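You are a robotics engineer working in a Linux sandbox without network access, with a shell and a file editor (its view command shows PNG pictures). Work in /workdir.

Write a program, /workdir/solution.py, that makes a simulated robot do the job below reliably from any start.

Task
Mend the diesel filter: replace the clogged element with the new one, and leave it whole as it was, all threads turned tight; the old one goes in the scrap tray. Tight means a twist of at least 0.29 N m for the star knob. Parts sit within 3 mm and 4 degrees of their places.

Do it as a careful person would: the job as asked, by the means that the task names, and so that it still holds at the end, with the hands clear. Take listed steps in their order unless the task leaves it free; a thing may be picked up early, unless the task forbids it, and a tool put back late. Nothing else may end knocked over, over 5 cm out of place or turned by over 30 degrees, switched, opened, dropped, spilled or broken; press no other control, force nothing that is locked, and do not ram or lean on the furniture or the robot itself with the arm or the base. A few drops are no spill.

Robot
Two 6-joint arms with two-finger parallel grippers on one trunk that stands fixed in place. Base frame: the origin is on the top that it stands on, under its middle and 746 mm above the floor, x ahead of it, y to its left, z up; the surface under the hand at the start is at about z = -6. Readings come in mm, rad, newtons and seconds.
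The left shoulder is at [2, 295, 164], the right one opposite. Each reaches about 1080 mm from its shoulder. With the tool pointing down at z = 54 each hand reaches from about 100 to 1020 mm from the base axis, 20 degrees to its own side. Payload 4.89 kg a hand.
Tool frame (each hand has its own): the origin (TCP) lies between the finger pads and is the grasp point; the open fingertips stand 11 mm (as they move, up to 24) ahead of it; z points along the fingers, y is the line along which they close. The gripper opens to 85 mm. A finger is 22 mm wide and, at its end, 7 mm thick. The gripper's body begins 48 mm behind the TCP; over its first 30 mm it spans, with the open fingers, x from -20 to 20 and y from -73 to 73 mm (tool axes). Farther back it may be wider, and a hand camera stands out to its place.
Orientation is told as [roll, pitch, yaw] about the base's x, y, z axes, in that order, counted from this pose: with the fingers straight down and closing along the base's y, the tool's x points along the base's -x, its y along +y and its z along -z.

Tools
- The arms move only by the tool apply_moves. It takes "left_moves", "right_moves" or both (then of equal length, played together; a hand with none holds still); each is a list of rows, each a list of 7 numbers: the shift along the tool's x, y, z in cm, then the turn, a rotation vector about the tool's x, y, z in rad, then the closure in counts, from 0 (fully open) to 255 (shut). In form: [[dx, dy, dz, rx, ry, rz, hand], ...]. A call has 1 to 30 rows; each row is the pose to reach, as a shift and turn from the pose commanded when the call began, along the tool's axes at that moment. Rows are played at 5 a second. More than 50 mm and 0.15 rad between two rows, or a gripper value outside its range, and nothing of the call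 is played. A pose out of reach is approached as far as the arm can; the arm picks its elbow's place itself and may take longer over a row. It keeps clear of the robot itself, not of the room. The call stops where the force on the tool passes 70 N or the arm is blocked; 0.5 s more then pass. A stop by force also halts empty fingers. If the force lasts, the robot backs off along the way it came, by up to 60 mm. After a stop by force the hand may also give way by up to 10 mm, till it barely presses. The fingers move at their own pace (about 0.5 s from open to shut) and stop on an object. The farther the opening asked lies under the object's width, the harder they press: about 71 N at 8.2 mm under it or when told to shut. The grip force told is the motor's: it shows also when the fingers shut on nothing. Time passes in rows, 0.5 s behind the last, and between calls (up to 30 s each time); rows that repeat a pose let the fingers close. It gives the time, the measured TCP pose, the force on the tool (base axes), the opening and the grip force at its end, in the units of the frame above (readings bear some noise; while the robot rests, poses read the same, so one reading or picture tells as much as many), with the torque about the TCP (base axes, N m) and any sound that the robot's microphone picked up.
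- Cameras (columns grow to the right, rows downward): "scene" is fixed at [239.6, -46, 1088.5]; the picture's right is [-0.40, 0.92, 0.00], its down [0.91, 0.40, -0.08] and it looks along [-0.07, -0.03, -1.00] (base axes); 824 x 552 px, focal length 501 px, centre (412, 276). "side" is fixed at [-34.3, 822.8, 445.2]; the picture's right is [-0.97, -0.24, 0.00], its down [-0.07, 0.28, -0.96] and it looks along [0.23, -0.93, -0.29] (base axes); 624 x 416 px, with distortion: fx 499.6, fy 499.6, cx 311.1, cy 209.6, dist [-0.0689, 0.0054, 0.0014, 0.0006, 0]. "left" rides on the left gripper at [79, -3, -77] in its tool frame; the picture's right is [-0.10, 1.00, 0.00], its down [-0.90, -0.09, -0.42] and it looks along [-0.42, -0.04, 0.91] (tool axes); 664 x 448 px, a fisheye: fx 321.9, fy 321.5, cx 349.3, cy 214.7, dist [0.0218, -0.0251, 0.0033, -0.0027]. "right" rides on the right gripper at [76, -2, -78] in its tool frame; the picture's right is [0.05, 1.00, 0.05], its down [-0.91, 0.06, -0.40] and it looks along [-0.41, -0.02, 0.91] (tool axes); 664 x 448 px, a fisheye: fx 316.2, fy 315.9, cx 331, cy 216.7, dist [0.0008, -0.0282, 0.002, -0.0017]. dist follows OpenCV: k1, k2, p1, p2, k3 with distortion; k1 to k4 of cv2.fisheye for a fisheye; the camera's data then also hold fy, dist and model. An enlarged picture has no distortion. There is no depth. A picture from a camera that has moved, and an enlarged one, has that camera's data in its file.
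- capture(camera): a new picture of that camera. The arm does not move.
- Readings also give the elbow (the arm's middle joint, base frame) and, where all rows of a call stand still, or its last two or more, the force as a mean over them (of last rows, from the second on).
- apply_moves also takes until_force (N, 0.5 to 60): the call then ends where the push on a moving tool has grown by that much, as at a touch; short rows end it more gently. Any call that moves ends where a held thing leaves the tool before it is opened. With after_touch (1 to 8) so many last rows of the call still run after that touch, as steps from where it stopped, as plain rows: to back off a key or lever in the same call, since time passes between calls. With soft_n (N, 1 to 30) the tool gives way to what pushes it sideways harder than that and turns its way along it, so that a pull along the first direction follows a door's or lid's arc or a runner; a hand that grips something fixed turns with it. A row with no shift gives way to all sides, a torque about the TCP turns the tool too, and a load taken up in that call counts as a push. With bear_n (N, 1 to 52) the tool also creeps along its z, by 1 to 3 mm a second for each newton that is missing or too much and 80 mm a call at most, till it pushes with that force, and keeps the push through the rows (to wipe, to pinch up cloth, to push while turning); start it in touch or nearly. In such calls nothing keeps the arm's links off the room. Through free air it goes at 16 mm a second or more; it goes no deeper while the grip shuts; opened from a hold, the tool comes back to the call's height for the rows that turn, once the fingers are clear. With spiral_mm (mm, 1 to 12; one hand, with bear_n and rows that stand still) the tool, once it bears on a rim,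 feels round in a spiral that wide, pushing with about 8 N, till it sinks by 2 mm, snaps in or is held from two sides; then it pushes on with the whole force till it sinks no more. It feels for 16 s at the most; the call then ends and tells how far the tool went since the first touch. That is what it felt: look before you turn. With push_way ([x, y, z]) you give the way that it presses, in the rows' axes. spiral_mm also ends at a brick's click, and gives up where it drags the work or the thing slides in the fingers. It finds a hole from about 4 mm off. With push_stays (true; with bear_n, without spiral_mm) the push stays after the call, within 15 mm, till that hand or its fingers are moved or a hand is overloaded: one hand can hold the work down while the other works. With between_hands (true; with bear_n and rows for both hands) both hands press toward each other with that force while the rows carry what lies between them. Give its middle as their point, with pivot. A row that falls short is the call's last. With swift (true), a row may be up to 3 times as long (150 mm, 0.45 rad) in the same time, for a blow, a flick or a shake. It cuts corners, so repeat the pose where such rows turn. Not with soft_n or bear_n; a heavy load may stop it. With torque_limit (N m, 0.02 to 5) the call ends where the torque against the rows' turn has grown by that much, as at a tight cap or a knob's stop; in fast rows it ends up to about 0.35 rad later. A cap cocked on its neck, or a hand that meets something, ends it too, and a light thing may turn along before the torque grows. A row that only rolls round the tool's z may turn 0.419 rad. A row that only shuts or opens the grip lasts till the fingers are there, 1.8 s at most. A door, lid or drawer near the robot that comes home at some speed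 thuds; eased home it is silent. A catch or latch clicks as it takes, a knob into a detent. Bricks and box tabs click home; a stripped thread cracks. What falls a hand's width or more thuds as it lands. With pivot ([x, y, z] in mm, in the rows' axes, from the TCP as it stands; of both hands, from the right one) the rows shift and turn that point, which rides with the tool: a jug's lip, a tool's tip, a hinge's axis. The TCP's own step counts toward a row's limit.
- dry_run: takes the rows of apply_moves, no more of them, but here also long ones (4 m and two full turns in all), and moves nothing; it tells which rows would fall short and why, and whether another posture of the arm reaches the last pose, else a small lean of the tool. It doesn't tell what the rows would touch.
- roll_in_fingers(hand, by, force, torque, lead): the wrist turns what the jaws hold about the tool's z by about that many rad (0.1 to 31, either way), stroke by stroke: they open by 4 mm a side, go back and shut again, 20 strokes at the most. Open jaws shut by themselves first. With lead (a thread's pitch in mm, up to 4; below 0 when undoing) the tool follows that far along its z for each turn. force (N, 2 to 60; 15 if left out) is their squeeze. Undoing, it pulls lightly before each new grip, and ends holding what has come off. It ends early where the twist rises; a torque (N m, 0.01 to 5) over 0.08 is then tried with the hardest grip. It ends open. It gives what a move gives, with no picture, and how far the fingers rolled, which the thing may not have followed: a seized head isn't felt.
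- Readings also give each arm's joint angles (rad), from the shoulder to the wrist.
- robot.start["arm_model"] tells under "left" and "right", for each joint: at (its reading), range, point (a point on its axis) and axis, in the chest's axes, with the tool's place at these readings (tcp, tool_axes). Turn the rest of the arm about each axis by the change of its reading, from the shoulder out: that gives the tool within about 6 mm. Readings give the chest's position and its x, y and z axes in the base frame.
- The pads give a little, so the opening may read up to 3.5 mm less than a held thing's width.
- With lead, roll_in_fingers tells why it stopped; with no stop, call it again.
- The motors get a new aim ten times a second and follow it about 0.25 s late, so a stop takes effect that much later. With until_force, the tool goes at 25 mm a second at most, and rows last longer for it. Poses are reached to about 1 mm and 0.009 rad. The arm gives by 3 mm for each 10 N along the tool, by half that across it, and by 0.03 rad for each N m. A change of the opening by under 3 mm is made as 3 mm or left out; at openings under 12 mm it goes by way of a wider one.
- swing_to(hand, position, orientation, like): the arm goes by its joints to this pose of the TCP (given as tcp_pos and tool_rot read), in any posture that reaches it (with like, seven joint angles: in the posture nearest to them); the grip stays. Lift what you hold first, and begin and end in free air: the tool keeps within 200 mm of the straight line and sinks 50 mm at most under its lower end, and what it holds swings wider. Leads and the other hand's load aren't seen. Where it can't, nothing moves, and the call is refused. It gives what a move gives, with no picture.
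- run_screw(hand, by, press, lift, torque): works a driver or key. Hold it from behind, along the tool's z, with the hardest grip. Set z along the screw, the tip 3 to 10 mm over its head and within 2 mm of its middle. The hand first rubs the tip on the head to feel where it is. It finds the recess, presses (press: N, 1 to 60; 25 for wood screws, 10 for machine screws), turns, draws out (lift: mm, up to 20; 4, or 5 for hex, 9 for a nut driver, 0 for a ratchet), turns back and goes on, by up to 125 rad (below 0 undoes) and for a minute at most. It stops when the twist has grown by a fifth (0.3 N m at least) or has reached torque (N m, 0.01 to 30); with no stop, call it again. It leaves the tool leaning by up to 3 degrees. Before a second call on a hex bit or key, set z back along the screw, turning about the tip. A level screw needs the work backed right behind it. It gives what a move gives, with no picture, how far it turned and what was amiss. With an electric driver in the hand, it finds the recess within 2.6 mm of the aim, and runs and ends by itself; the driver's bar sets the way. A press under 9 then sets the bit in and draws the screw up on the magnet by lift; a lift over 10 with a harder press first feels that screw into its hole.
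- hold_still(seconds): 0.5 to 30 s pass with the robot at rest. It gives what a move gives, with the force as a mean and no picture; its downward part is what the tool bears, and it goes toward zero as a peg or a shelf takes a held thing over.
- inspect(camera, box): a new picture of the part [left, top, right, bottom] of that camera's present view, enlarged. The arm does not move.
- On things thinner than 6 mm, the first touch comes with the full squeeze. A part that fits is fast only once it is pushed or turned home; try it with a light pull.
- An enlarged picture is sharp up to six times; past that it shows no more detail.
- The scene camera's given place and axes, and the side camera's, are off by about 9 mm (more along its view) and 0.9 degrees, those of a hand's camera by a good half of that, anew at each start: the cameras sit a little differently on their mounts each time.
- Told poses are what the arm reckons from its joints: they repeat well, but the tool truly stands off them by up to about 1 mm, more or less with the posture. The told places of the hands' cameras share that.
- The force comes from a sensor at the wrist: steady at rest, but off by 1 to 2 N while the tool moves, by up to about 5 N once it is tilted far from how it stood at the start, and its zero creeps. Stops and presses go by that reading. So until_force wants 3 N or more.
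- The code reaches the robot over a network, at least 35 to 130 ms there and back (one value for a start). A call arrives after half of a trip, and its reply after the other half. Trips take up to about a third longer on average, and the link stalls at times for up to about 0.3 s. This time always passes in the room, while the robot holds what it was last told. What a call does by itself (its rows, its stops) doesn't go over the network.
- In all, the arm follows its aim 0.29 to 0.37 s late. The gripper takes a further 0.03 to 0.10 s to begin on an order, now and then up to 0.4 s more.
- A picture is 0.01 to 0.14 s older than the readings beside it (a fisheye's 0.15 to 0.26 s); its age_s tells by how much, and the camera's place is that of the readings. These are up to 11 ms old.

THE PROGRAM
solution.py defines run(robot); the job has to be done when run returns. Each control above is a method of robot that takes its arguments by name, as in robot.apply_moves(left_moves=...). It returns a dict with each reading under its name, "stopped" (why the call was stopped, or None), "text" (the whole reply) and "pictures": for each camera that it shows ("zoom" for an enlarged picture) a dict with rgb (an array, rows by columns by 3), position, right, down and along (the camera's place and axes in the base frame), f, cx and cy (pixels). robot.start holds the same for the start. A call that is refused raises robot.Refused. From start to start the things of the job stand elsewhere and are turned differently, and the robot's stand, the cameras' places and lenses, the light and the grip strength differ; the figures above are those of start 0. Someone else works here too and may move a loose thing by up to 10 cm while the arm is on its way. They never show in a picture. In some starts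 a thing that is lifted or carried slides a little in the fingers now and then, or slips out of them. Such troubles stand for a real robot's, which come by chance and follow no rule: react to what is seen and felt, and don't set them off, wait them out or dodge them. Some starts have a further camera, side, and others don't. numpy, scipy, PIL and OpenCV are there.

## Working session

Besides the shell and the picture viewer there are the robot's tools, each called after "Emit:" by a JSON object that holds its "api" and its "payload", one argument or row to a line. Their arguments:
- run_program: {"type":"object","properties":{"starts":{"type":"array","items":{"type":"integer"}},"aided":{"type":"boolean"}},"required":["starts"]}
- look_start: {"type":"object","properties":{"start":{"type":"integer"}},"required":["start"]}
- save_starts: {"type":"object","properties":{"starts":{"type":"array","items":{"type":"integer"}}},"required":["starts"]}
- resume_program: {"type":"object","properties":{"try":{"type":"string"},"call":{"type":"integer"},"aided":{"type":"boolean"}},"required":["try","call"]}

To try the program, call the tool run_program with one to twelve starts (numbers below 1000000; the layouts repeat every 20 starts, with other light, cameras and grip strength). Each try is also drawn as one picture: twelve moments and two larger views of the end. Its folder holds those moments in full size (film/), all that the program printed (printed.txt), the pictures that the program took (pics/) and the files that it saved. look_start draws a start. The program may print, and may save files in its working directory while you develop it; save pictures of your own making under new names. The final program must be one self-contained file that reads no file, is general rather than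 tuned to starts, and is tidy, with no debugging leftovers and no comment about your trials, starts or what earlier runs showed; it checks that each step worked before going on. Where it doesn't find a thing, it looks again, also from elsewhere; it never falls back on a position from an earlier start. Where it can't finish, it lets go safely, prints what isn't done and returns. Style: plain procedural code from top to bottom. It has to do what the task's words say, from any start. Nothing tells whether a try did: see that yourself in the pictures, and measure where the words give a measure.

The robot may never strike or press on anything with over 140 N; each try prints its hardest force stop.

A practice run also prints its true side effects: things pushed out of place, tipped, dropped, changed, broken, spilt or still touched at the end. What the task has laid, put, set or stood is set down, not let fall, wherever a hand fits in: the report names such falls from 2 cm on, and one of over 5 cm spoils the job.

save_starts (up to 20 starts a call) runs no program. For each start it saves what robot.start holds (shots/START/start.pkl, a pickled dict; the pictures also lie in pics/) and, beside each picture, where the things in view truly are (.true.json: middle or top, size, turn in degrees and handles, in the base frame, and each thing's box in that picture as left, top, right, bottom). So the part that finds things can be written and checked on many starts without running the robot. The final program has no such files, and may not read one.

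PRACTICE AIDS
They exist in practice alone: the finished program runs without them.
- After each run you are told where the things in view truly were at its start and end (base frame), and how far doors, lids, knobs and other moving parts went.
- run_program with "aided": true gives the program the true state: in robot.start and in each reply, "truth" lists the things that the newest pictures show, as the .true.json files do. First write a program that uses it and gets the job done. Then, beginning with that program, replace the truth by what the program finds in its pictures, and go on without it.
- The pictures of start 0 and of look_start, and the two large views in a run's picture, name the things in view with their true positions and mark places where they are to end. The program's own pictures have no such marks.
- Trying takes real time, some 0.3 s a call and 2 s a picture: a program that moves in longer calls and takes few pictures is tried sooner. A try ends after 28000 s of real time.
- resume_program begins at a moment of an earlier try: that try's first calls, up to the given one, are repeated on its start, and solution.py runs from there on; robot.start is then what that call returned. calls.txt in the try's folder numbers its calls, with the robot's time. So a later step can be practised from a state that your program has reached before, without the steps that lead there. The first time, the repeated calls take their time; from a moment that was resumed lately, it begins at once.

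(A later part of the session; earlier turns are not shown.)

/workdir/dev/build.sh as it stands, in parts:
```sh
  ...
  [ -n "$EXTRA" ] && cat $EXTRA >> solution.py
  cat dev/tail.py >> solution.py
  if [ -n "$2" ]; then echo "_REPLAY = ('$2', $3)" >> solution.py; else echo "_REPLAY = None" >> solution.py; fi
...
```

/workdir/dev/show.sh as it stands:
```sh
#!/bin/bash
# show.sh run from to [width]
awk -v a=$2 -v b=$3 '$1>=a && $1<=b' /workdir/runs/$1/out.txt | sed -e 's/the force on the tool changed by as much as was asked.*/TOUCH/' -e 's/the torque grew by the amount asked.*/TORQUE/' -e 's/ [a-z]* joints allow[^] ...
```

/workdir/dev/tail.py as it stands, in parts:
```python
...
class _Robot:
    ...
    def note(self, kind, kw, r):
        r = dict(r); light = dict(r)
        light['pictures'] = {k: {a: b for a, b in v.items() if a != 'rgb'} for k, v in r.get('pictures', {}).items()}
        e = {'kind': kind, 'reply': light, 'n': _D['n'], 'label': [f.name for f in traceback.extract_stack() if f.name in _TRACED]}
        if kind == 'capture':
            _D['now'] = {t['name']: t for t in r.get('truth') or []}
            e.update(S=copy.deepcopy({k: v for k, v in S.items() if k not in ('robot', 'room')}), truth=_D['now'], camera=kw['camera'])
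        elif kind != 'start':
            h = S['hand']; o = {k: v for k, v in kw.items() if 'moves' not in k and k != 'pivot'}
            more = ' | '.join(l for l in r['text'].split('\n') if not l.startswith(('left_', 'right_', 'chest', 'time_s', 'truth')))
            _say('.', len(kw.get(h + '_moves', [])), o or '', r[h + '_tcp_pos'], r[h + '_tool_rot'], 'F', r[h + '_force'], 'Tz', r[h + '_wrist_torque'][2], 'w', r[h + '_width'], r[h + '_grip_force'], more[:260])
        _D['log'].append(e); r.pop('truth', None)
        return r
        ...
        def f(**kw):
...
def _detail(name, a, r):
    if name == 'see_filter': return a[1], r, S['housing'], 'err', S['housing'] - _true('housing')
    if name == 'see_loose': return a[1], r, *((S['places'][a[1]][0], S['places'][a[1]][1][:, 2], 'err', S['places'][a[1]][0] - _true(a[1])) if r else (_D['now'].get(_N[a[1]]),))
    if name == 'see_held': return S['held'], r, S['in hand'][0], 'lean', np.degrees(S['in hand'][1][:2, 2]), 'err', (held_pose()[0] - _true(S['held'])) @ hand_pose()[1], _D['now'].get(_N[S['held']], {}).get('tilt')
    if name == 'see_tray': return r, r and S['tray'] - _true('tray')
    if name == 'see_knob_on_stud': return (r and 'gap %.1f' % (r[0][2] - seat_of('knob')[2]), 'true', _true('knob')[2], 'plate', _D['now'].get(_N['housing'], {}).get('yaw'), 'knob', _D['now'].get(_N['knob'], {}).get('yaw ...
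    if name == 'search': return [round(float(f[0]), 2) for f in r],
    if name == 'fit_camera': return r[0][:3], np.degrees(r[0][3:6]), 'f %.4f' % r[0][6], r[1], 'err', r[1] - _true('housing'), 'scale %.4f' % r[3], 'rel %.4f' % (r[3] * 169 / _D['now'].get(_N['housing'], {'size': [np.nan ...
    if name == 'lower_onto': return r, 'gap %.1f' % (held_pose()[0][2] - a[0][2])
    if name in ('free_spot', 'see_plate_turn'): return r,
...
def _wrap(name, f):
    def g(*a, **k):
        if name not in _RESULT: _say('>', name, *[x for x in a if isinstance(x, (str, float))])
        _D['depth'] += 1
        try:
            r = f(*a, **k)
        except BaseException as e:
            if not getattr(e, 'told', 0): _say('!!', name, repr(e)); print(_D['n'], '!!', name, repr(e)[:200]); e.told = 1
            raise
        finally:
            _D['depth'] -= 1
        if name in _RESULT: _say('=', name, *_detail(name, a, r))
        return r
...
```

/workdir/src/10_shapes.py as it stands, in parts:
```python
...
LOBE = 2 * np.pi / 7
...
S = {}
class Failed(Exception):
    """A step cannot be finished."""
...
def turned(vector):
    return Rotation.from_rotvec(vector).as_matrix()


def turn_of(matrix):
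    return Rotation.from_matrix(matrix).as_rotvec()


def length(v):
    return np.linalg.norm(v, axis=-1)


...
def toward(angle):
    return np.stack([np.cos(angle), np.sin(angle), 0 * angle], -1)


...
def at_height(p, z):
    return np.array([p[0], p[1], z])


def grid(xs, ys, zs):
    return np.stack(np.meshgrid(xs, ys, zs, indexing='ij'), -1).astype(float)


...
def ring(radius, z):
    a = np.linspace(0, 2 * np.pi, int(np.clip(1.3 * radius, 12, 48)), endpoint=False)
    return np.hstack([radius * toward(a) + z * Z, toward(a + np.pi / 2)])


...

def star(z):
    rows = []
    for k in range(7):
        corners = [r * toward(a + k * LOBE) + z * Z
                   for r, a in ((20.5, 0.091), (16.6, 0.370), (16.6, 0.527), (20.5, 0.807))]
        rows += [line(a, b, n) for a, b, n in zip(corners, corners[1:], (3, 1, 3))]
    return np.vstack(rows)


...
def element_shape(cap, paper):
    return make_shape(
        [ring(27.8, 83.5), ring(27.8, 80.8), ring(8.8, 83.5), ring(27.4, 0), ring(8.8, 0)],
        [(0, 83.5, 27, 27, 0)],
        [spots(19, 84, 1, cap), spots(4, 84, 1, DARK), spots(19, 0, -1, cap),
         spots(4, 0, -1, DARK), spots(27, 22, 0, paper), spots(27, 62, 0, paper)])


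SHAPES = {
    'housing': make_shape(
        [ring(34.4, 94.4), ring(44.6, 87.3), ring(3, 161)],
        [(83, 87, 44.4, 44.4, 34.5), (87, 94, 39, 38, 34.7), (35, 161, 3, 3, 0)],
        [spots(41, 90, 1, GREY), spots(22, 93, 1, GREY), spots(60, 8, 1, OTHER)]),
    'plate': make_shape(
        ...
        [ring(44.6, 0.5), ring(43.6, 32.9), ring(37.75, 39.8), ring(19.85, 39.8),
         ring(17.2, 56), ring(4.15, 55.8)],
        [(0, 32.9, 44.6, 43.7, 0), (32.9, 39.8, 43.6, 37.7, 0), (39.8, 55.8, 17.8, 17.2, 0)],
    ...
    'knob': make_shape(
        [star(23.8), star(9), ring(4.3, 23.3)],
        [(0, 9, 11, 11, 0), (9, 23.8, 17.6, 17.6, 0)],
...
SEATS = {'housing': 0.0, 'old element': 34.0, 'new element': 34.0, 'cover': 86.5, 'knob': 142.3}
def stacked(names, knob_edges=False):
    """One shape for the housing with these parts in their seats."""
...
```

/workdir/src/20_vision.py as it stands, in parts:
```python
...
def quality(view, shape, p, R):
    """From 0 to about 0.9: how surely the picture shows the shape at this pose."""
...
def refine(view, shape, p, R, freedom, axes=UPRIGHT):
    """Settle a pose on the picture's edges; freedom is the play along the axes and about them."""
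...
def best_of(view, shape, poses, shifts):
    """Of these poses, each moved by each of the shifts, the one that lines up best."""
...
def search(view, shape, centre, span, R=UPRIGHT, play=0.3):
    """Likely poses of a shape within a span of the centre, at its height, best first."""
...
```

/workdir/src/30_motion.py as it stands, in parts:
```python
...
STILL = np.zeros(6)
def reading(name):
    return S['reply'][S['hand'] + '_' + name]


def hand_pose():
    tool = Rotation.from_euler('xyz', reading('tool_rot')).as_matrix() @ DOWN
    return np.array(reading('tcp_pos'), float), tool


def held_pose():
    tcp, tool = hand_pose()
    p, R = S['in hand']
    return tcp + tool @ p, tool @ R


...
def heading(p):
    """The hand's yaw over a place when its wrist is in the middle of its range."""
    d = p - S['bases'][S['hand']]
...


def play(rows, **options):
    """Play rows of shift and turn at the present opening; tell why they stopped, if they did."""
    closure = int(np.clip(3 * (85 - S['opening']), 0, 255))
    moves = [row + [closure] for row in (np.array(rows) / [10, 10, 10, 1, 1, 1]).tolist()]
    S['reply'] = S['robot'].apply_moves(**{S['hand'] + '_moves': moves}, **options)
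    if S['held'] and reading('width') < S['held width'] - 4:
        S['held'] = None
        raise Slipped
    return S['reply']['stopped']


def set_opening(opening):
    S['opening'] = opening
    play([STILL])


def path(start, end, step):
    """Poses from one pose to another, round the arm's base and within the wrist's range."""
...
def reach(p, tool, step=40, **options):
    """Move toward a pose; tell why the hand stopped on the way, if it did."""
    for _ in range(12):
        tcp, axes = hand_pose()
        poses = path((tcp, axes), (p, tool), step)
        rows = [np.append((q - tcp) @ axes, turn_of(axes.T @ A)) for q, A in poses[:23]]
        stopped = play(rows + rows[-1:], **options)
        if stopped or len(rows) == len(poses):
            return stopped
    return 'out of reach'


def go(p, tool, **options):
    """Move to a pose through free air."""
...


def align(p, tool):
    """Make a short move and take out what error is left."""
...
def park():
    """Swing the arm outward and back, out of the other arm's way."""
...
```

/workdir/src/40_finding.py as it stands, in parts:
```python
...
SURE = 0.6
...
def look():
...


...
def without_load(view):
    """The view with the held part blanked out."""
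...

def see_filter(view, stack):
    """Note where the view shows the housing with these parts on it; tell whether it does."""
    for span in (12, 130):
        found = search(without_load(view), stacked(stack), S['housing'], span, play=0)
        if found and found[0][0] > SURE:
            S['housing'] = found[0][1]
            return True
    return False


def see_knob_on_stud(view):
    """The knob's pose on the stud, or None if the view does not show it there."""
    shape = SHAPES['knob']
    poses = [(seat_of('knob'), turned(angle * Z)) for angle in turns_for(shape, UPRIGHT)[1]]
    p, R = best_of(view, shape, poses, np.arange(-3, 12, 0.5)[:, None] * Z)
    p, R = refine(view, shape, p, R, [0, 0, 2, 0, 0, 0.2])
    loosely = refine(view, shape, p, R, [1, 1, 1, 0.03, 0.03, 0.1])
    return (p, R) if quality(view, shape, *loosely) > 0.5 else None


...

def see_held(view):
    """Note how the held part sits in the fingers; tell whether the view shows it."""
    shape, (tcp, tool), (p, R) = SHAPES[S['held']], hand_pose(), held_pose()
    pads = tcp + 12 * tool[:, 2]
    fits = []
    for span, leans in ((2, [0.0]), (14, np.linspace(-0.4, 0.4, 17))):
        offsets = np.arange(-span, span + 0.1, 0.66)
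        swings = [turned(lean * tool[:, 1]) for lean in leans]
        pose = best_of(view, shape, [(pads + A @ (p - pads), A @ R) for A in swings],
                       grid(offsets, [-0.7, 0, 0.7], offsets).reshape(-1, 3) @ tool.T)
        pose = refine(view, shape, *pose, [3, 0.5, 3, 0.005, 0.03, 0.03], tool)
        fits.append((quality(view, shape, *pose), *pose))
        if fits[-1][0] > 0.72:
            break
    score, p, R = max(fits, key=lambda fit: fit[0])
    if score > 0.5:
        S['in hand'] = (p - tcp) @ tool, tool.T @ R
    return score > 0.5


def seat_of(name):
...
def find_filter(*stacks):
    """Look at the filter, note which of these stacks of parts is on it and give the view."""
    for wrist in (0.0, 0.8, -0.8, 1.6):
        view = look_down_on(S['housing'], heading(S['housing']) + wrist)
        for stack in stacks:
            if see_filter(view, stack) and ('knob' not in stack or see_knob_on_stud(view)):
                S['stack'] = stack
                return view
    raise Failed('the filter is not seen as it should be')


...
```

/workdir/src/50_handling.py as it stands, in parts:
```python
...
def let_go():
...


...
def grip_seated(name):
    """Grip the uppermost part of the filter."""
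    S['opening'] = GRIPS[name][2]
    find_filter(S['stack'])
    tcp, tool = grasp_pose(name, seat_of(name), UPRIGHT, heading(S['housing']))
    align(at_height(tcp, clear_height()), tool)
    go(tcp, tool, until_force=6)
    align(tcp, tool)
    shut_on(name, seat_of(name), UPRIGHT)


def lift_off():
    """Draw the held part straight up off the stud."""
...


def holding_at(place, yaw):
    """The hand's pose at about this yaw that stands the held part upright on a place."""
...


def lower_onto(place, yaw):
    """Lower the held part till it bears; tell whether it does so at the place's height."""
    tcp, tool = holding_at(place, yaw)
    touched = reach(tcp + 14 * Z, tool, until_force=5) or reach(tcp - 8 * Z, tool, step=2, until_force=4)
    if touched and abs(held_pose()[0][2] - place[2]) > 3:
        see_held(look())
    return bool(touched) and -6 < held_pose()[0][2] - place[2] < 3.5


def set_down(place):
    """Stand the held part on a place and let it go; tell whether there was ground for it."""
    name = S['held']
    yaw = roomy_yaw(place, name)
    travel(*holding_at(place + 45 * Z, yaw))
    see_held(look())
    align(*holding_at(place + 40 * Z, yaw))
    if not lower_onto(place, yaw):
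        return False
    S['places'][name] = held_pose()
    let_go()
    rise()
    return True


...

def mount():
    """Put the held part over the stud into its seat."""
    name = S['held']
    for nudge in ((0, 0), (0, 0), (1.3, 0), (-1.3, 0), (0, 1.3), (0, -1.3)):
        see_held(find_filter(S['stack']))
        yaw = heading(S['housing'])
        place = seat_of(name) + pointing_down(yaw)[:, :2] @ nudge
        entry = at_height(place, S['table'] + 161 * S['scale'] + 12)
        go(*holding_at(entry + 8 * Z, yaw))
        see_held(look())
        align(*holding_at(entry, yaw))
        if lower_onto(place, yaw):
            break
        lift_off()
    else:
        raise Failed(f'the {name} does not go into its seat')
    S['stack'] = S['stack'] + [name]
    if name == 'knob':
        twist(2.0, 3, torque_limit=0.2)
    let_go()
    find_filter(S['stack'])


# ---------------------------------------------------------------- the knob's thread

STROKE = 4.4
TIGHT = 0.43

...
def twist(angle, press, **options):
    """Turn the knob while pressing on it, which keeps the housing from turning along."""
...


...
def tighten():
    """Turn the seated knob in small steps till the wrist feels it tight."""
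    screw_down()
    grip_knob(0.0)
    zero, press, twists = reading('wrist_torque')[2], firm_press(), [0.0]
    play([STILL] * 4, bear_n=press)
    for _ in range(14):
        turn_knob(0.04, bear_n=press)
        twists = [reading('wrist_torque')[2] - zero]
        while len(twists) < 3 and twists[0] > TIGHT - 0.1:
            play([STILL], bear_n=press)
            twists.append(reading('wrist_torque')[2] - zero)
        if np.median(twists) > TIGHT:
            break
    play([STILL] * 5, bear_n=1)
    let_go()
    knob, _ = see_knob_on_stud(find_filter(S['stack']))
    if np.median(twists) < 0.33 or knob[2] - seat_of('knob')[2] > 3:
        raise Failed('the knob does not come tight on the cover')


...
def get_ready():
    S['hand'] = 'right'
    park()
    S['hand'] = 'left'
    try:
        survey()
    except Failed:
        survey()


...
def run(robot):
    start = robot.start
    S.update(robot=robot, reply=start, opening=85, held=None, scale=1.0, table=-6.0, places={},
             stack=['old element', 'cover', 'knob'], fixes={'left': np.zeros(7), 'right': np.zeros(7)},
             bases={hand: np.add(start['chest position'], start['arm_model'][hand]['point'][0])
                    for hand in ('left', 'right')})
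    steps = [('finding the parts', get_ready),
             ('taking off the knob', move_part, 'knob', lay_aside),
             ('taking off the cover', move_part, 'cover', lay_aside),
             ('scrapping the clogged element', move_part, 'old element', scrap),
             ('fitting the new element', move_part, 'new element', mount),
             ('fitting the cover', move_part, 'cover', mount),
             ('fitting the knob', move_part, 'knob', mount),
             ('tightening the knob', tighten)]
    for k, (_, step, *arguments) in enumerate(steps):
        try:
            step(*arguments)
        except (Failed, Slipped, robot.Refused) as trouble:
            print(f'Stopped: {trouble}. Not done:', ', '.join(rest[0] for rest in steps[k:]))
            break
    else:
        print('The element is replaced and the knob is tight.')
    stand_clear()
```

View /workdir/dev/a.png

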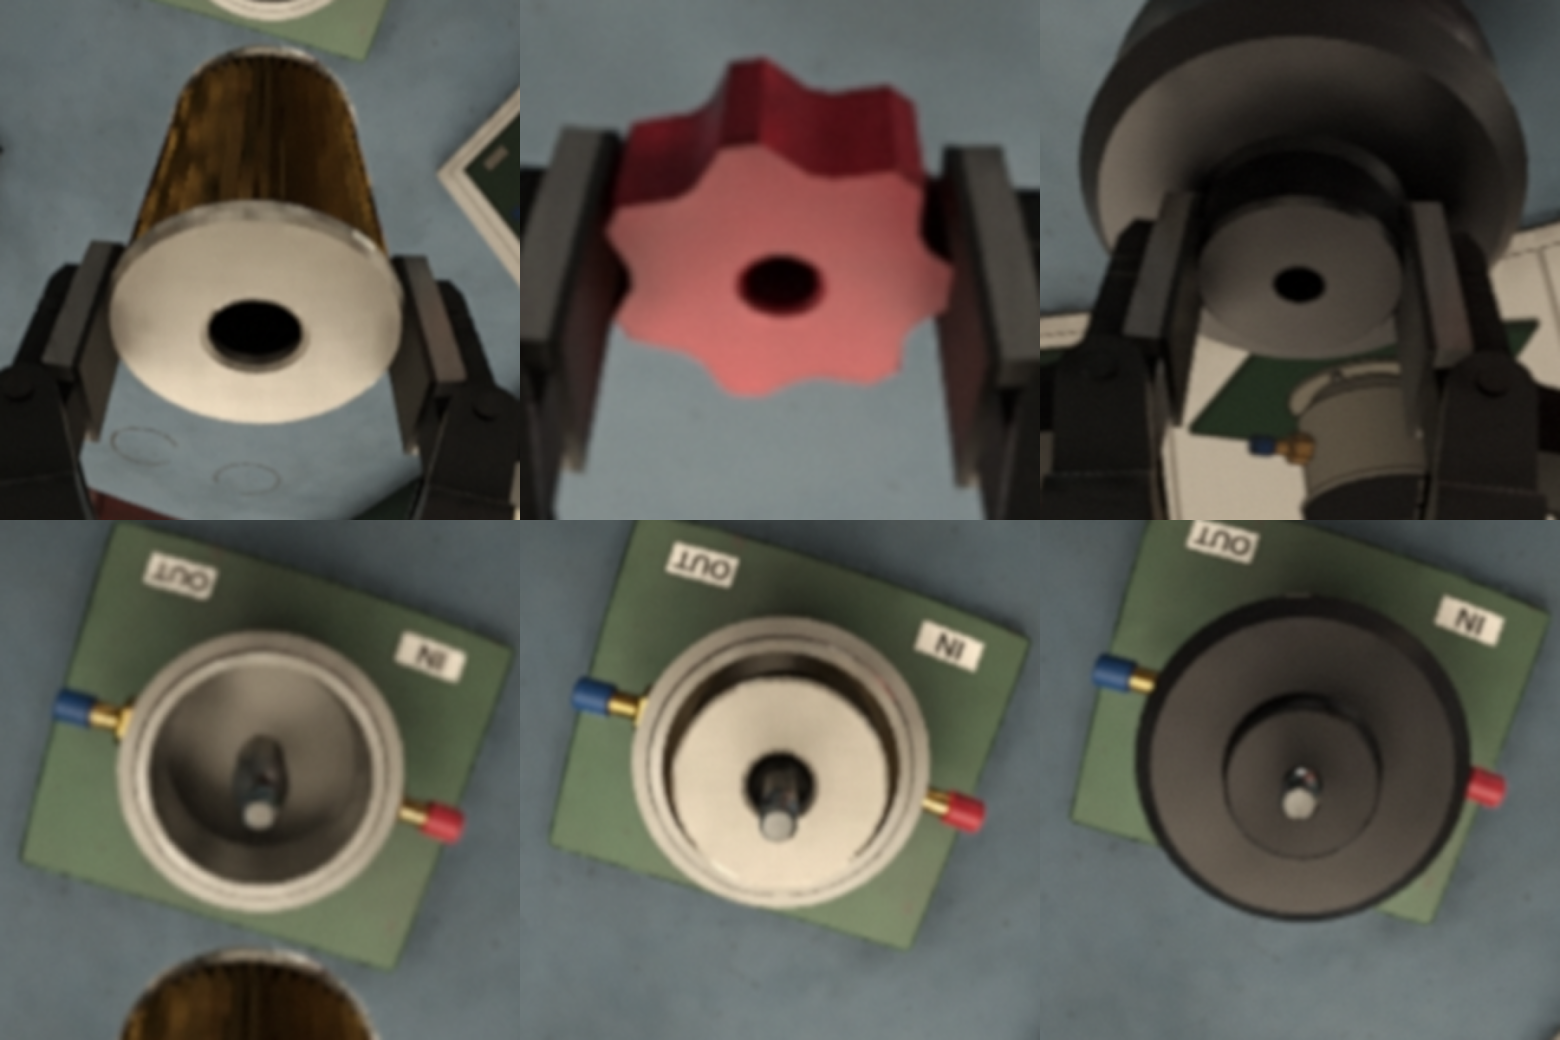

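```bash
cd /workdir; cat > dev/ed.py <<'EOF'
import re
def sub(file, old, new, n=1):
    p = '/workdir/' + file; s = open(p).read()
    assert s.count(old) >= 1 and (n is None or s.count(old) == n), (file, s.count(old), old[:70])
    open(p, 'w').write(s.replace(old, new))
def func(file, name, new):
    """replace (or delete) a top-level function"""
    p = '/workdir/' + file; s = open(p).read()
    m = re.search(r'^def %s\(.*?(?=^\S|\Z)' % name, s[0:], re.S | re.M) and re.search(r'^def %s\([^\n]*\n(?:[ \t][^\n]*\n|\n)*' % name, s, re.M)
    assert m, name
    open(p, 'w').write(s[:m.start()] + (new.strip('\n') + '\n\n\n' if new else '') + s[m.end():])
A, B, C, D, E = ('src/10_shapes.py', 'src/20_vision.py', 'src/30_motion.py', 'src/40_finding.py', 'src/50_handling.py')
EOF
python3 - <<'EOF'
exec(open('/workdir/dev/ed.py').read())
sub(A,"def star(z):","def star(radius, z):")
sub(A,"""        corners = [r * toward(a + k * LOBE) + z * Z
                   for r, a in ((20.5, 0.091), (16.6, 0.370), (16.6, 0.527), (20.5, 0.807))]""","""        corners = [(radius - dent) * toward(a + k * LOBE) + z * Z
                   for dent, a in ((0, 0.091), (3.9, 0.370), (3.9, 0.527), (0, 0.807))]""")
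sub(A,"[star(23.8), star(9), ring(4.3, 23.3)]","[star(20.45, 23.8), star(21.1, 9), ring(4.3, 23.2)]")
sub(A,"[ring(27.8, 83.5), ring(27.8, 80.8), ring(8.8, 83.5), ring(27.4, 0), ring(8.8, 0)],\n        [(0, 83.5,","[ring(27.8, 83.3), ring(27.9, 80.8), ring(8.8, 83.3), ring(27.5, 0), ring(8.8, 0)],\n        [(0, 83.3,")
sub(A,"ring(17.2, 56)","ring(17.2, 56.3)")
func(C,'play','''
def play(rows, **options):
    """Play rows of shift and turn at the present opening; tell why they stopped, if they did."""
    closure = int(np.clip(3 * (85 - S['opening']), 0, 255))
    moves = [row + [closure] for row in (np.array(rows) / [10, 10, 10, 1, 1, 1]).tolist()]
    S['reply'] = S['robot'].apply_moves(**{S['hand'] + '_moves': moves}, **options)
    # Rows count from the commanded pose, which the readings show only to the arm's resolution.
    (p, R), (tcp, tool) = S['aims'][S['hand']], hand_pose()
    shift, turn = p + R @ rows[-1][:3] - tcp, turn_of(R @ turned(rows[-1][3:]) @ tool.T)
    S['aims'][S['hand']] = (tcp + 0.8 * np.clip(shift, -0.6, 0.6),
                            turned(0.8 * np.clip(turn, -0.005, 0.005)) @ tool)
    if S['held'] and reading('width') < S['held width'] - 4:
        S['held'] = None
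        raise Slipped
    return S['reply']['stopped']
''')
sub(C,"""        tcp, axes = hand_pose()
        poses = path(""","""        tcp, axes = S['aims'][S['hand']]
        poses = path(""")
func(C,'align','')
sub(C,"def held_pose():","""def use(hand):
    S['hand'], S['opening'] = hand, 85
    S['aims'].setdefault(hand, hand_pose())


def held_pose():""")
sub(E,"""    S['hand'] = 'right'
    park()
    S['hand'] = 'left'""","""    use('right')
    park()
    use('left')""")
sub(E,"opening=85, held=None","aims={}, held=None")
sub(E,"""    align(tcp, tool)
""","")
sub(E,"align(","go(",None)
func(D,'see_filter','''
def see_filter(view, *stacks):
    """Note where the housing is and which of these stacks is on it; tell whether the view shows that."""
    view = without_load(view)
    for span in (12, 130):
        found = [(score, p, stack) for stack in stacks
                 for score, p, _ in search(view, stacked(stack), S['housing'], span, play=0)[:1]
                 if score > SURE and ('knob' not in stack or see_knob_on_stud(view, p))]
        if found:
            _, S['housing'], S['stack'] = max(found, key=lambda f: f[0] + ('knob' in f[2]))
            return True
    return False
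''')
sub(D,"def see_knob_on_stud(view):","def see_knob_on_stud(view, housing):")
sub(D,"""    shape = SHAPES['knob']
    poses = [(seat_of('knob'), turned""","""    shape, seat = SHAPES['knob'], housing + SEATS['knob'] * S['scale'] * Z
    poses = [(seat, turned""")
sub(D,"""        for stack in stacks:
            if see_filter(view, stack) and ('knob' not in stack or see_knob_on_stud(view)):
                S['stack'] = stack
                return view""","""        if see_filter(view, *stacks):
            return view""")
sub(E,"see_knob_on_stud(view)","see_knob_on_stud(view, S['housing'])",2)
sub(E,"see_knob_on_stud(find_filter(S['stack']))","see_knob_on_stud(find_filter(S['stack']), S['housing'])")
func(D,'see_held','''
def see_held(view):
    """Note how the held part has slid or swung between the pads; tell whether the view shows it."""
    shape, (tcp, tool), (p, R) = SHAPES[S['held']], hand_pose(), held_pose()
    pads = tcp + 12 * tool[:, 2]
    fits = []
    for span, leans in ((3, [0.0]), (14, np.linspace(-0.4, 0.4, 17))):
        offsets = np.arange(-span, span + 0.1, 0.66)
        swings = [turned(lean * tool[:, 1]) for lean in leans]
        pose = best_of(view, shape, [(pads + A @ (p - pads), A @ R) for A in swings],
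                       grid(offsets, [-0.7, 0, 0.7], offsets).reshape(-1, 3) @ tool.T)
        pose = refine(view, shape, *pose, [3, 0.5, 3, 0, 0.05 if len(leans) > 1 else 0, 0.03], tool)
        fits.append((quality(view, shape, *pose), *pose))
    slid, swung = fits
    has_swung = length(swung[2][:, 2] - R[:, 2]) > 0.035 and swung[0] > slid[0]
    score, p, R = swung if has_swung or swung[0] > slid[0] + 0.15 else slid
    if score > 0.5:
        S['in hand'] = (p - tcp) @ tool, tool.T @ R
    return score > 0.5
''')
func(E,'lower_onto','''
def lower_onto(place, yaw, push):
    """Lower the held part till it bears; tell whether it does so at the place's height."""
    tcp, tool = holding_at(place, yaw)
    touched = hand_pose()[0][2] > tcp[2] + 16 and reach(tcp + 15 * Z, tool, until_force=push)
    touched = touched or reach(tcp - 8 * Z, tool, step=2, until_force=push)
    if touched and abs(held_pose()[0][2] - place[2]) > 3:
        see_held(look())
    return bool(touched) and -7 < held_pose()[0][2] - place[2] < 3.5
''')
sub(E,"if not lower_onto(place, yaw):","if not lower_onto(place, yaw, 5):")
func(E,'mount','''
def mount():
    """Put the held part over the stud into its seat; the knob goes to the start of its thread."""
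    name = S['held']
    push = 12 if name == 'new element' else 6
    for _ in range(3):
        see_held(find_filter(S['stack']))
        yaw, place = heading(S['housing']), seat_of(name) + 7 * Z * (name == 'knob')
        entry = at_height(place, S['table'] + 161 * S['scale'] + 6)
        go(*holding_at(entry + 12 * Z, yaw))
        see_held(look())
        go(*holding_at(entry, yaw))
        if lower_onto(place, yaw, push):
            break
        play([STILL] * 3, bear_n=10, spiral_mm=3)
        play([STILL] * 5, bear_n=1)
        if lower_onto(at_height(held_pose()[0], place[2]), yaw, push):
            break
        lift_off()
    else:
        raise Failed(f'the {name} does not go into its seat')
    S['stack'] = S['stack'] + [name]
    if name == 'knob':
        twist(2.0, 3, torque_limit=0.2)
    let_go()
    find_filter(S['stack'])
''')
sub('dev/tail.py',"return a[1], r, S['housing']","return S['stack'], r, S['housing']")
sub('dev/tail.py',"if not l.startswith(('left_', 'right_', 'chest', 'time_s', 'truth')))","if not l.startswith(('left_', 'right_', 'chest', 'time_s', 'truth')) and 'joints allow' not in l)")
sub('dev/tail.py',"repr(e)[:200]","repr(e)[:110]")
EOF
cat > dev/exp_offset.py <<'EOF'


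_seat_of = seat_of
def seat_of(name):
    import traceback
    if traceback.extract_stack()[-2].name == 'mount':
        return _seat_of(name) + 2.0 * toward(S['housing'][0] + len(name))
    return _seat_of(name)
EOF
EXTRA=dev/exp_offset.py dev/build.sh dev
```

```text
1262 solution.py
```

Emit:
{"api": "run_program", "payload": {
  "starts": [0,4,5,8],
  "aided": true
}}

```text
start 0: the program ran to its end; ended at 612 s after 297 calls; force stops 0; side effects: none; picture: runs/010_start0/film.png
truly, at the start (base frame, mm): diesel filter housing middle [214.0, -53.0, 75.0], turned -177.0 degrees; element middle [91.0, -223.0, 36.0], turned 20.0 degrees; filter cover middle [214.0, -53.0, 109.0], turned -177.0 degrees; star knob middle [213.0, -54.0, 150.0], turned -124.0 degrees; scrap top [251.0, 182.0, -2.0], turned -93.0 degrees; leaflet middle [516.0, -66.0, 122.0], turned -92.0 degrees; diesel element carton middle [542.0, 360.0, 46.0], turned 138.0 degrees; scrap tray middle [251.0, 182.0, 11.0], turned -93.0 degrees
truly, at the end (base frame, mm): diesel filter housing middle [214.0, -54.0, 75.0], turned -178.0 degrees; filter cover middle [213.0, -54.0, 109.0], turned -171.0 degrees; star knob middle [214.0, -55.0, 148.0], turned -65.0 degrees; clogged element middle [252.0, 181.0, 40.0], turned -34.0 degrees; scrap top [251.0, 182.0, -2.0], turned -93.0 degrees; leaflet middle [516.0, -66.0, 122.0], turned -92.0 degrees; scrap tray middle [251.0, 182.0, 11.0], turned -93.0 degrees
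105 !! lift_off Slipped()
The element is replaced and the knob is tight.
calls 297 cpu 21

start 4: the program ran to its end; ended at 681 s after 338 calls; force stops 0; side effects: none; picture: runs/010_start4/film.png
truly, at the start (base frame, mm): diesel filter housing middle [283.0, -88.0, 81.0], turned -59.0 degrees; element middle [315.0, -289.0, 42.0], turned 142.0 degrees; filter cover middle [283.0, -88.0, 116.0], turned -59.0 degrees; star knob middle [284.0, -89.0, 157.0], turned -59.0 degrees; scrap top [329.0, 139.0, 3.0], turned -90.0 degrees; diesel element carton middle [524.0, 275.0, 48.0], turned 156.0 degrees; leaflet middle [581.0, -175.0, 137.0], turned -98.0 degrees; scrap tray middle [329.0, 139.0, 17.0], turned -90.0 degrees
truly, at the end (base frame, mm): diesel filter housing middle [288.0, -89.0, 81.0], turned -59.0 degrees; element middle [288.0, -90.0, 77.0], turned 140.0 degrees; filter cover middle [288.0, -90.0, 116.0], turned -47.0 degrees; star knob middle [287.0, -90.0, 157.0], turned -145.0 degrees; clogged element middle [328.0, 139.0, 46.0], turned 70.0 degrees; scrap top [329.0, 139.0, 3.0], turned -90.0 degrees; leaflet middle [581.0, -175.0, 137.0], turned -98.0 degrees; scrap tray middle [329.0, 139.0, 17.0], turned -90.0 degrees
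The element is replaced and the knob is tight.
calls 338 cpu 23

start 5: the program ran to its end; ended at 586 s after 301 calls; force stops 0; side effects: none; picture: runs/010_start5/film.png
truly, at the start (base frame, mm): diesel filter housing middle [330.0, -62.0, 78.0], turned -88.0 degrees; element middle [199.0, -202.0, 38.0], turned 139.0 degrees; filter cover middle [330.0, -62.0, 113.0], turned -88.0 degrees; star knob middle [330.0, -61.0, 156.0], turned 125.0 degrees; scrap top [305.0, 215.0, -1.0], turned -86.0 degrees; leaflet middle [534.0, 118.0, 126.0], turned -78.0 degrees; scrap tray middle [305.0, 215.0, 13.0], turned -86.0 degrees
truly, at the end (base frame, mm): diesel filter housing middle [331.0, -61.0, 78.0], turned -89.0 degrees; element middle [331.0, -61.0, 73.0], turned 168.0 degrees; filter cover middle [331.0, -61.0, 113.0], turned -90.0 degrees; star knob middle [330.0, -62.0, 154.0], turned -115.0 degrees; clogged element middle [305.0, 215.0, 42.0], turned -45.0 degrees; scrap top [305.0, 215.0, -1.0], turned -86.0 degrees; leaflet middle [534.0, 118.0, 126.0], turned -78.0 degrees; scrap tray middle [305.0, 215.0, 13.0], turned -86.0 degrees
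The element is replaced and the knob is tight.
calls 301 cpu 18

start 8: the program ran to its end; ended at 572 s after 298 calls; force stops 0; side effects: none; picture: runs/010_start8/film.png
truly, at the start (base frame, mm): diesel filter housing middle [295.0, -77.0, 77.0], turned -115.0 degrees; element middle [251.0, -386.0, 37.0], turned -166.0 degrees; filter cover middle [295.0, -77.0, 112.0], turned -115.0 degrees; star knob middle [295.0, -78.0, 154.0], turned -115.0 degrees; scrap top [257.0, 184.0, -3.0], turned -73.0 degrees; leaflet middle [534.0, 92.0, 131.0], turned -90.0 degrees
truly, at the end (base frame, mm): diesel filter housing middle [295.0, -79.0, 77.0], turned -118.0 degrees; element middle [295.0, -79.0, 72.0], turned -106.0 degrees; filter cover middle [295.0, -79.0, 112.0], turned -118.0 degrees; star knob middle [294.0, -78.0, 154.0], turned 150.0 degrees; clogged element middle [258.0, 184.0, 41.0], turned -134.0 degrees; scrap top [257.0, 184.0, -3.0], turned -73.0 degrees; leaflet middle [534.0, 92.0, 131.0], turned -90.0 degrees; scrap tray middle [257.0, 184.0, 11.0], turned -73.0 degrees
The element is replaced and the knob is tight.
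calls 298 cpu 17
```

```bash
cd /workdir; for r in 0 4 5 8; do echo == $r; grep -E "fit_camera" runs/010_start$r/out.txt | tail -1 | sed 's/.* f /f /' | cut -c1-200;  grep -E "lower_onto|> move_part|spiral" runs/010_start$r/out.txt | sed 's/  */ /g; s/\. 3 {.*} \[.*Tz/SPIRAL/' | cut -d' ' -f3- | tail -n +7 | cut -c1-230; done; echo; dev/show.sh 010_start0 100 110 150; echo; dev/show.sh 010_start8 268 298 150
```

```text
== 0
f 0.0120 [213.   -53.6   -5.72] err [-1.   -0.6   0.28] scale 0.9994 rel 0.9994
> move_part new element
= lower_onto True gap 1.0
> move_part cover
= lower_onto False gap 38.6
SPIRAL 0.0 w 35.5 70.4 the left tool went since the first touch: [-0.2, 1.0, -37.8] | stopped in row 3 (left hand): it sank and bears again, or is held from two sides; the commanded pose is now the measured one
= lower_onto True gap 0.9
> move_part knob
= lower_onto False gap 9.6
SPIRAL 0.02 w 38.7 70.6 the left tool went since the first touch: [1.9, 0.8, -11.4] | stopped in row 3 (left hand): it sank and bears again, or is held from two sides; the commanded pose is now the measured one
= lower_onto True gap -0.2
== 4
f -0.0030 [283.32 -86.94  -1.4 ] err [0.32 1.06 0.6 ] scale 1.0289 rel 0.9993
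> move_part new element
= lower_onto True gap 0.8
> move_part cover
= lower_onto False gap 38.9
SPIRAL 0.0 w 36.4 63.2 the left tool went since the first touch: [-0.3, -0.8, -38.3] | stopped in row 3 (left hand): it sank and bears again, or is held from two sides; the commanded pose is now the measured one
= lower_onto True gap 0.4
> move_part knob
= lower_onto False gap 11.0
SPIRAL 0.0 w 40.4 63.0 the left tool went since the first touch: [-1.8, 0.7, -9.2] | stopped in row 3 (left hand): it sank and bears again, or is held from two sides; the commanded pose is now the measured one
= lower_onto True gap 2.1
== 5
f 0.0000 [329.79 -61.65  -5.82] err [-0.21  0.35 -0.82] scale 1.0298 rel 0.9945
> move_part new element
= lower_onto True gap -0.0
> move_part cover
= lower_onto False gap 21.2
SPIRAL -0.01 w 35.7 36.8 the left tool went since the first touch: [2.2, 0.7, -2.3] | stopped in row 3 (left hand): it sank and bears again, or is held from two sides; the commanded pose is now the measured one
= lower_onto True gap -2.5
> move_part knob
= lower_onto False gap 12.1
SPIRAL 0.02 w 40.3 37.7 the left tool went since the first touch: [0.6, -0.7, -11.0] | stopped in row 3 (left hand): it sank and bears again, or is held from two sides; the commanded pose is now the measured one
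= lower_onto True gap -0.3
== 8
f -0.0004 [295.24 -77.61  -7.37] err [ 0.24 -0.61 -0.37] scale 1.0456 rel 0.9983
> move_part new element
= lower_onto True gap 0.4
> move_part cover
= lower_onto True gap -0.1
> move_part knob
= lower_onto True gap 0.2

100 210 . 6 [239.5,-95.2,218.9] [0.0,0.002,-0.977] F [0.0,-0.5,0.3] Tz -0.01 w 64.6 0.1 
101 212 = search [0.83]
101 212 = see_filter ['old element','cover'] True [213.12 -53.88 -5.72] err [-0.88 -0.88 0.28]
102 212 . 3 [213.6,-54.1,208.8] [0.002,0.002,-0.977] F [0.5,-0.6,0.1] Tz 0.01 w 64.6 0.1 
103 214 . 3 {'uf': 6} [213.4,-54.3,146.7] [0.002,0.002,-0.977] F [0.5,0.1,0.6] Tz 0.01 w 64.6 0.1 
104 217 . 1 [213.3,-54.3,147.0] [0.002,0.003,-0.977] F [0.4,-0.3,0.6] Tz 0.01 w 35.5 70.6 
104 219 > lift_off
105 219 . 4 {'uf': 10} [213.1,-53.9,189.9] [0.0,0.002,-0.977] F [0.5,0.0,-0.2] Tz -0.02 w 0.0 56.9 row 2: the held thing left the tool; the commanded 
105 222 !! lift_off Slipped()
106 222 . 1 [213.1,-54.0,190.0] [0.0,0.002,-0.977] F [0.5,0.2,-0.3] Tz -0.02 w 64.0 0.1 
107 223 > find_filter
108 223 . 2 [213.2,-54.1,207.4] [0.0,0.002,-0.977] F [0.5,0.5,0.0] Tz 0.0 w 64.0 0.0 
109 224 . 3 [240.7,-95.2,217.7] [0.0,0.002,-0.977] F [-0.2,0.5,0.5] Tz -0.01 w 64.0 0.1 
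110 226 = search [0.82]
110 226 = search [0.28,0.27]
110 226 = see_filter ['old element','cover'] True [212.8 -53.77 -5.72] err [-1.2 -0.77 0.28]
110 226 > take cover
110 226 > grip_seated cover
110 226 > find_filter

268 536 . 1 [294.1,-80.1,173.7] [0.0,-0.002,1.32] F [0.0,0.6,2.7] Tz 0.0 w 41.3 36.5 
269 538 . 4 {'bear_n': 20.075000000000003} [294.2,-80.1,173.7] [0.002,-0.003,1.321] F [-2.7,4.2,21.5] Tz 0.02 w 41.3 36.6 
270 539 . 30 {'bear_n': 20.075000000000003,'torque_limit': 0.15} [293.1,-79.3,173.2] [0.0,-0.011,-0.133] F [0.6,0.5,2.0] Tz -0.12 w 41.0 37.1 row 12: 
271 542 . 5 {'bear_n': 1} [293.0,-79.3,173.2] [0.0,-0.009,-0.126] F [0.8,-1.8,1.0] Tz -0.08 w 41.0 36.6 
272 544 . 1 [293.0,-79.2,173.1] [0.002,-0.009,-0.126] F [0.2,-0.5,-0.2] Tz 0.01 w 64.0 0.1 
272 546 > grip_knob 0.0
273 546 . 2 [292.8,-79.3,173.2] [0.002,-0.005,-0.892] F [0.1,-0.4,-0.4] Tz 0.0 w 64.0 0.0 
274 547 = search [0.84]
274 547 = see_knob_on_stud gap 0.3 true 142.0 plate -116.0 knob 164.0
274 547 = see_filter ['new element','cover','knob'] True [294.47 -79.33 -7.37] err [-0.53 -0.33 -0.37]
274 547 = see_knob_on_stud gap 0.3 true 142.0 plate -116.0 knob 164.0
275 547 . 3 [294.8,-78.8,171.5] [-0.005,0.004,-1.037] F [0.2,-0.1,-0.2] Tz 0.0 w 64.0 0.0 
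276 548 . 1 [294.5,-79.0,171.8] [-0.002,0.002,-1.035] F [-0.9,-0.9,-0.2] Tz -0.04 w 41.3 36.9 
277 550 . 4 {'bear_n': 20.295} [294.5,-79.1,171.7] [0.0,-0.002,-1.033] F [-3.0,4.3,20.9] Tz 0.1 w 41.3 37.1 
278 551 . 1 {'bear_n': 20.295} [294.9,-79.8,171.6] [0.002,-0.007,-1.068] F [-2.4,3.3,20.0] Tz 0.26 w 41.3 36.6 
279 552 . 1 {'bear_n': 20.295} [295.0,-79.9,171.6] [0.002,-0.007,-1.105] F [-3.1,1.7,20.1] Tz 0.39 w 41.3 36.4 
280 553 . 1 {'bear_n': 20.295} [295.1,-79.9,171.6] [0.0,-0.007,-1.106] F [-2.4,1.1,19.5] Tz 0.33 w 41.3 37.4 
281 554 . 1 {'bear_n': 20.295} [295.1,-79.9,171.5] [0.0,-0.007,-1.109] F [-2.7,1.3,19.7] Tz 0.22 w 41.3 37.0 
282 555 . 1 {'bear_n': 20.295} [295.1,-79.9,171.5] [0.0,-0.005,-1.142] F [-2.4,1.5,19.4] Tz 0.35 w 41.3 36.4 
283 556 . 1 {'bear_n': 20.295} [295.1,-79.9,171.5] [0.0,-0.007,-1.145] F [-3.4,1.8,21.4] Tz 0.34 w 41.3 36.4 
284 556 . 1 {'bear_n': 20.295} [295.1,-79.9,171.4] [0.002,-0.007,-1.147] F [-2.6,1.7,20.2] Tz 0.23 w 41.3 36.6 
285 558 . 1 {'bear_n': 20.295} [295.5,-79.8,171.6] [0.002,-0.011,-1.183] F [-1.7,1.2,20.3] Tz 0.49 w 41.3 37.0 
286 558 . 1 {'bear_n': 20.295} [295.5,-79.8,171.6] [0.002,-0.01,-1.187] F [-1.0,0.6,19.3] Tz 0.38 w 41.3 36.9 
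287 559 . 1 {'bear_n': 20.295} [295.5,-79.8,171.5] [0.002,-0.01,-1.188] F [-2.1,1.6,20.8] Tz 0.12 w 41.3 37.1 
288 560 . 1 {'bear_n': 20.295} [295.7,-80.1,171.5] [0.002,-0.012,-1.218] F [-0.4,2.1,18.6] Tz 0.56 w 41.3 36.7 
289 561 . 1 {'bear_n': 20.295} [295.7,-80.1,171.5] [0.002,-0.012,-1.222] F [-0.6,0.1,21.7] Tz 0.35 w 41.3 36.7 
290 562 . 1 {'bear_n': 20.295} [295.7,-80.1,171.4] [0.002,-0.014,-1.224] F [-0.5,0.0,21.6] Tz 0.34 w 41.3 36.0 
291 563 . 1 {'bear_n': 20.295} [295.7,-80.0,171.4] [0.0,-0.016,-1.26] F [-0.3,-0.2,20.0] Tz 0.57 w 41.3 37.0 
292 564 . 1 {'bear_n': 20.295} [295.8,-80.1,171.4] [0.0,-0.016,-1.265] F [-0.5,2.6,20.6] Tz 0.54 w 41.3 36.6 
293 565 . 1 {'bear_n': 20.295} [295.8,-80.1,171.4] [0.0,-0.017,-1.267] F [-0.5,-0.9,18.5] Tz 0.36 w 41.3 36.4 
294 566 . 5 {'bear_n': 1} [294.3,-79.7,171.2] [0.002,-0.002,-1.275] F [0.3,-0.1,4.5] Tz -0.28 w 41.3 36.8 
295 567 . 1 [294.5,-79.7,170.2] [-0.007,-0.002,-1.276] F [0.2,-0.3,-0.5] Tz 0.0 w 64.0 0.1 
295 568 > find_filter
296 568 . 4 [294.2,-78.6,214.3] [-0.007,-0.002,-1.276] F [-0.1,-0.3,-1.0] Tz -0.01 w 64.0 0.0 
297 570 . 5 [325.9,-117.6,223.8] [0.0,0.002,-0.887] F [-0.1,0.3,-0.8] Tz 0.0 w 64.0 0.0 
298 572 = search [0.87]
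298 572 = see_knob_on_stud gap 0.9 true 142.0 plate -118.0 knob 150.0
298 572 = see_filter ['new element','cover','knob'] True [294.45 -79.01 -7.37] err [-0.55 -0.01 -0.37]
298 572 = see_knob_on_stud gap 0.9 true 142.0 plate -118.0 knob 150.0
298 572 > stand_clear
```

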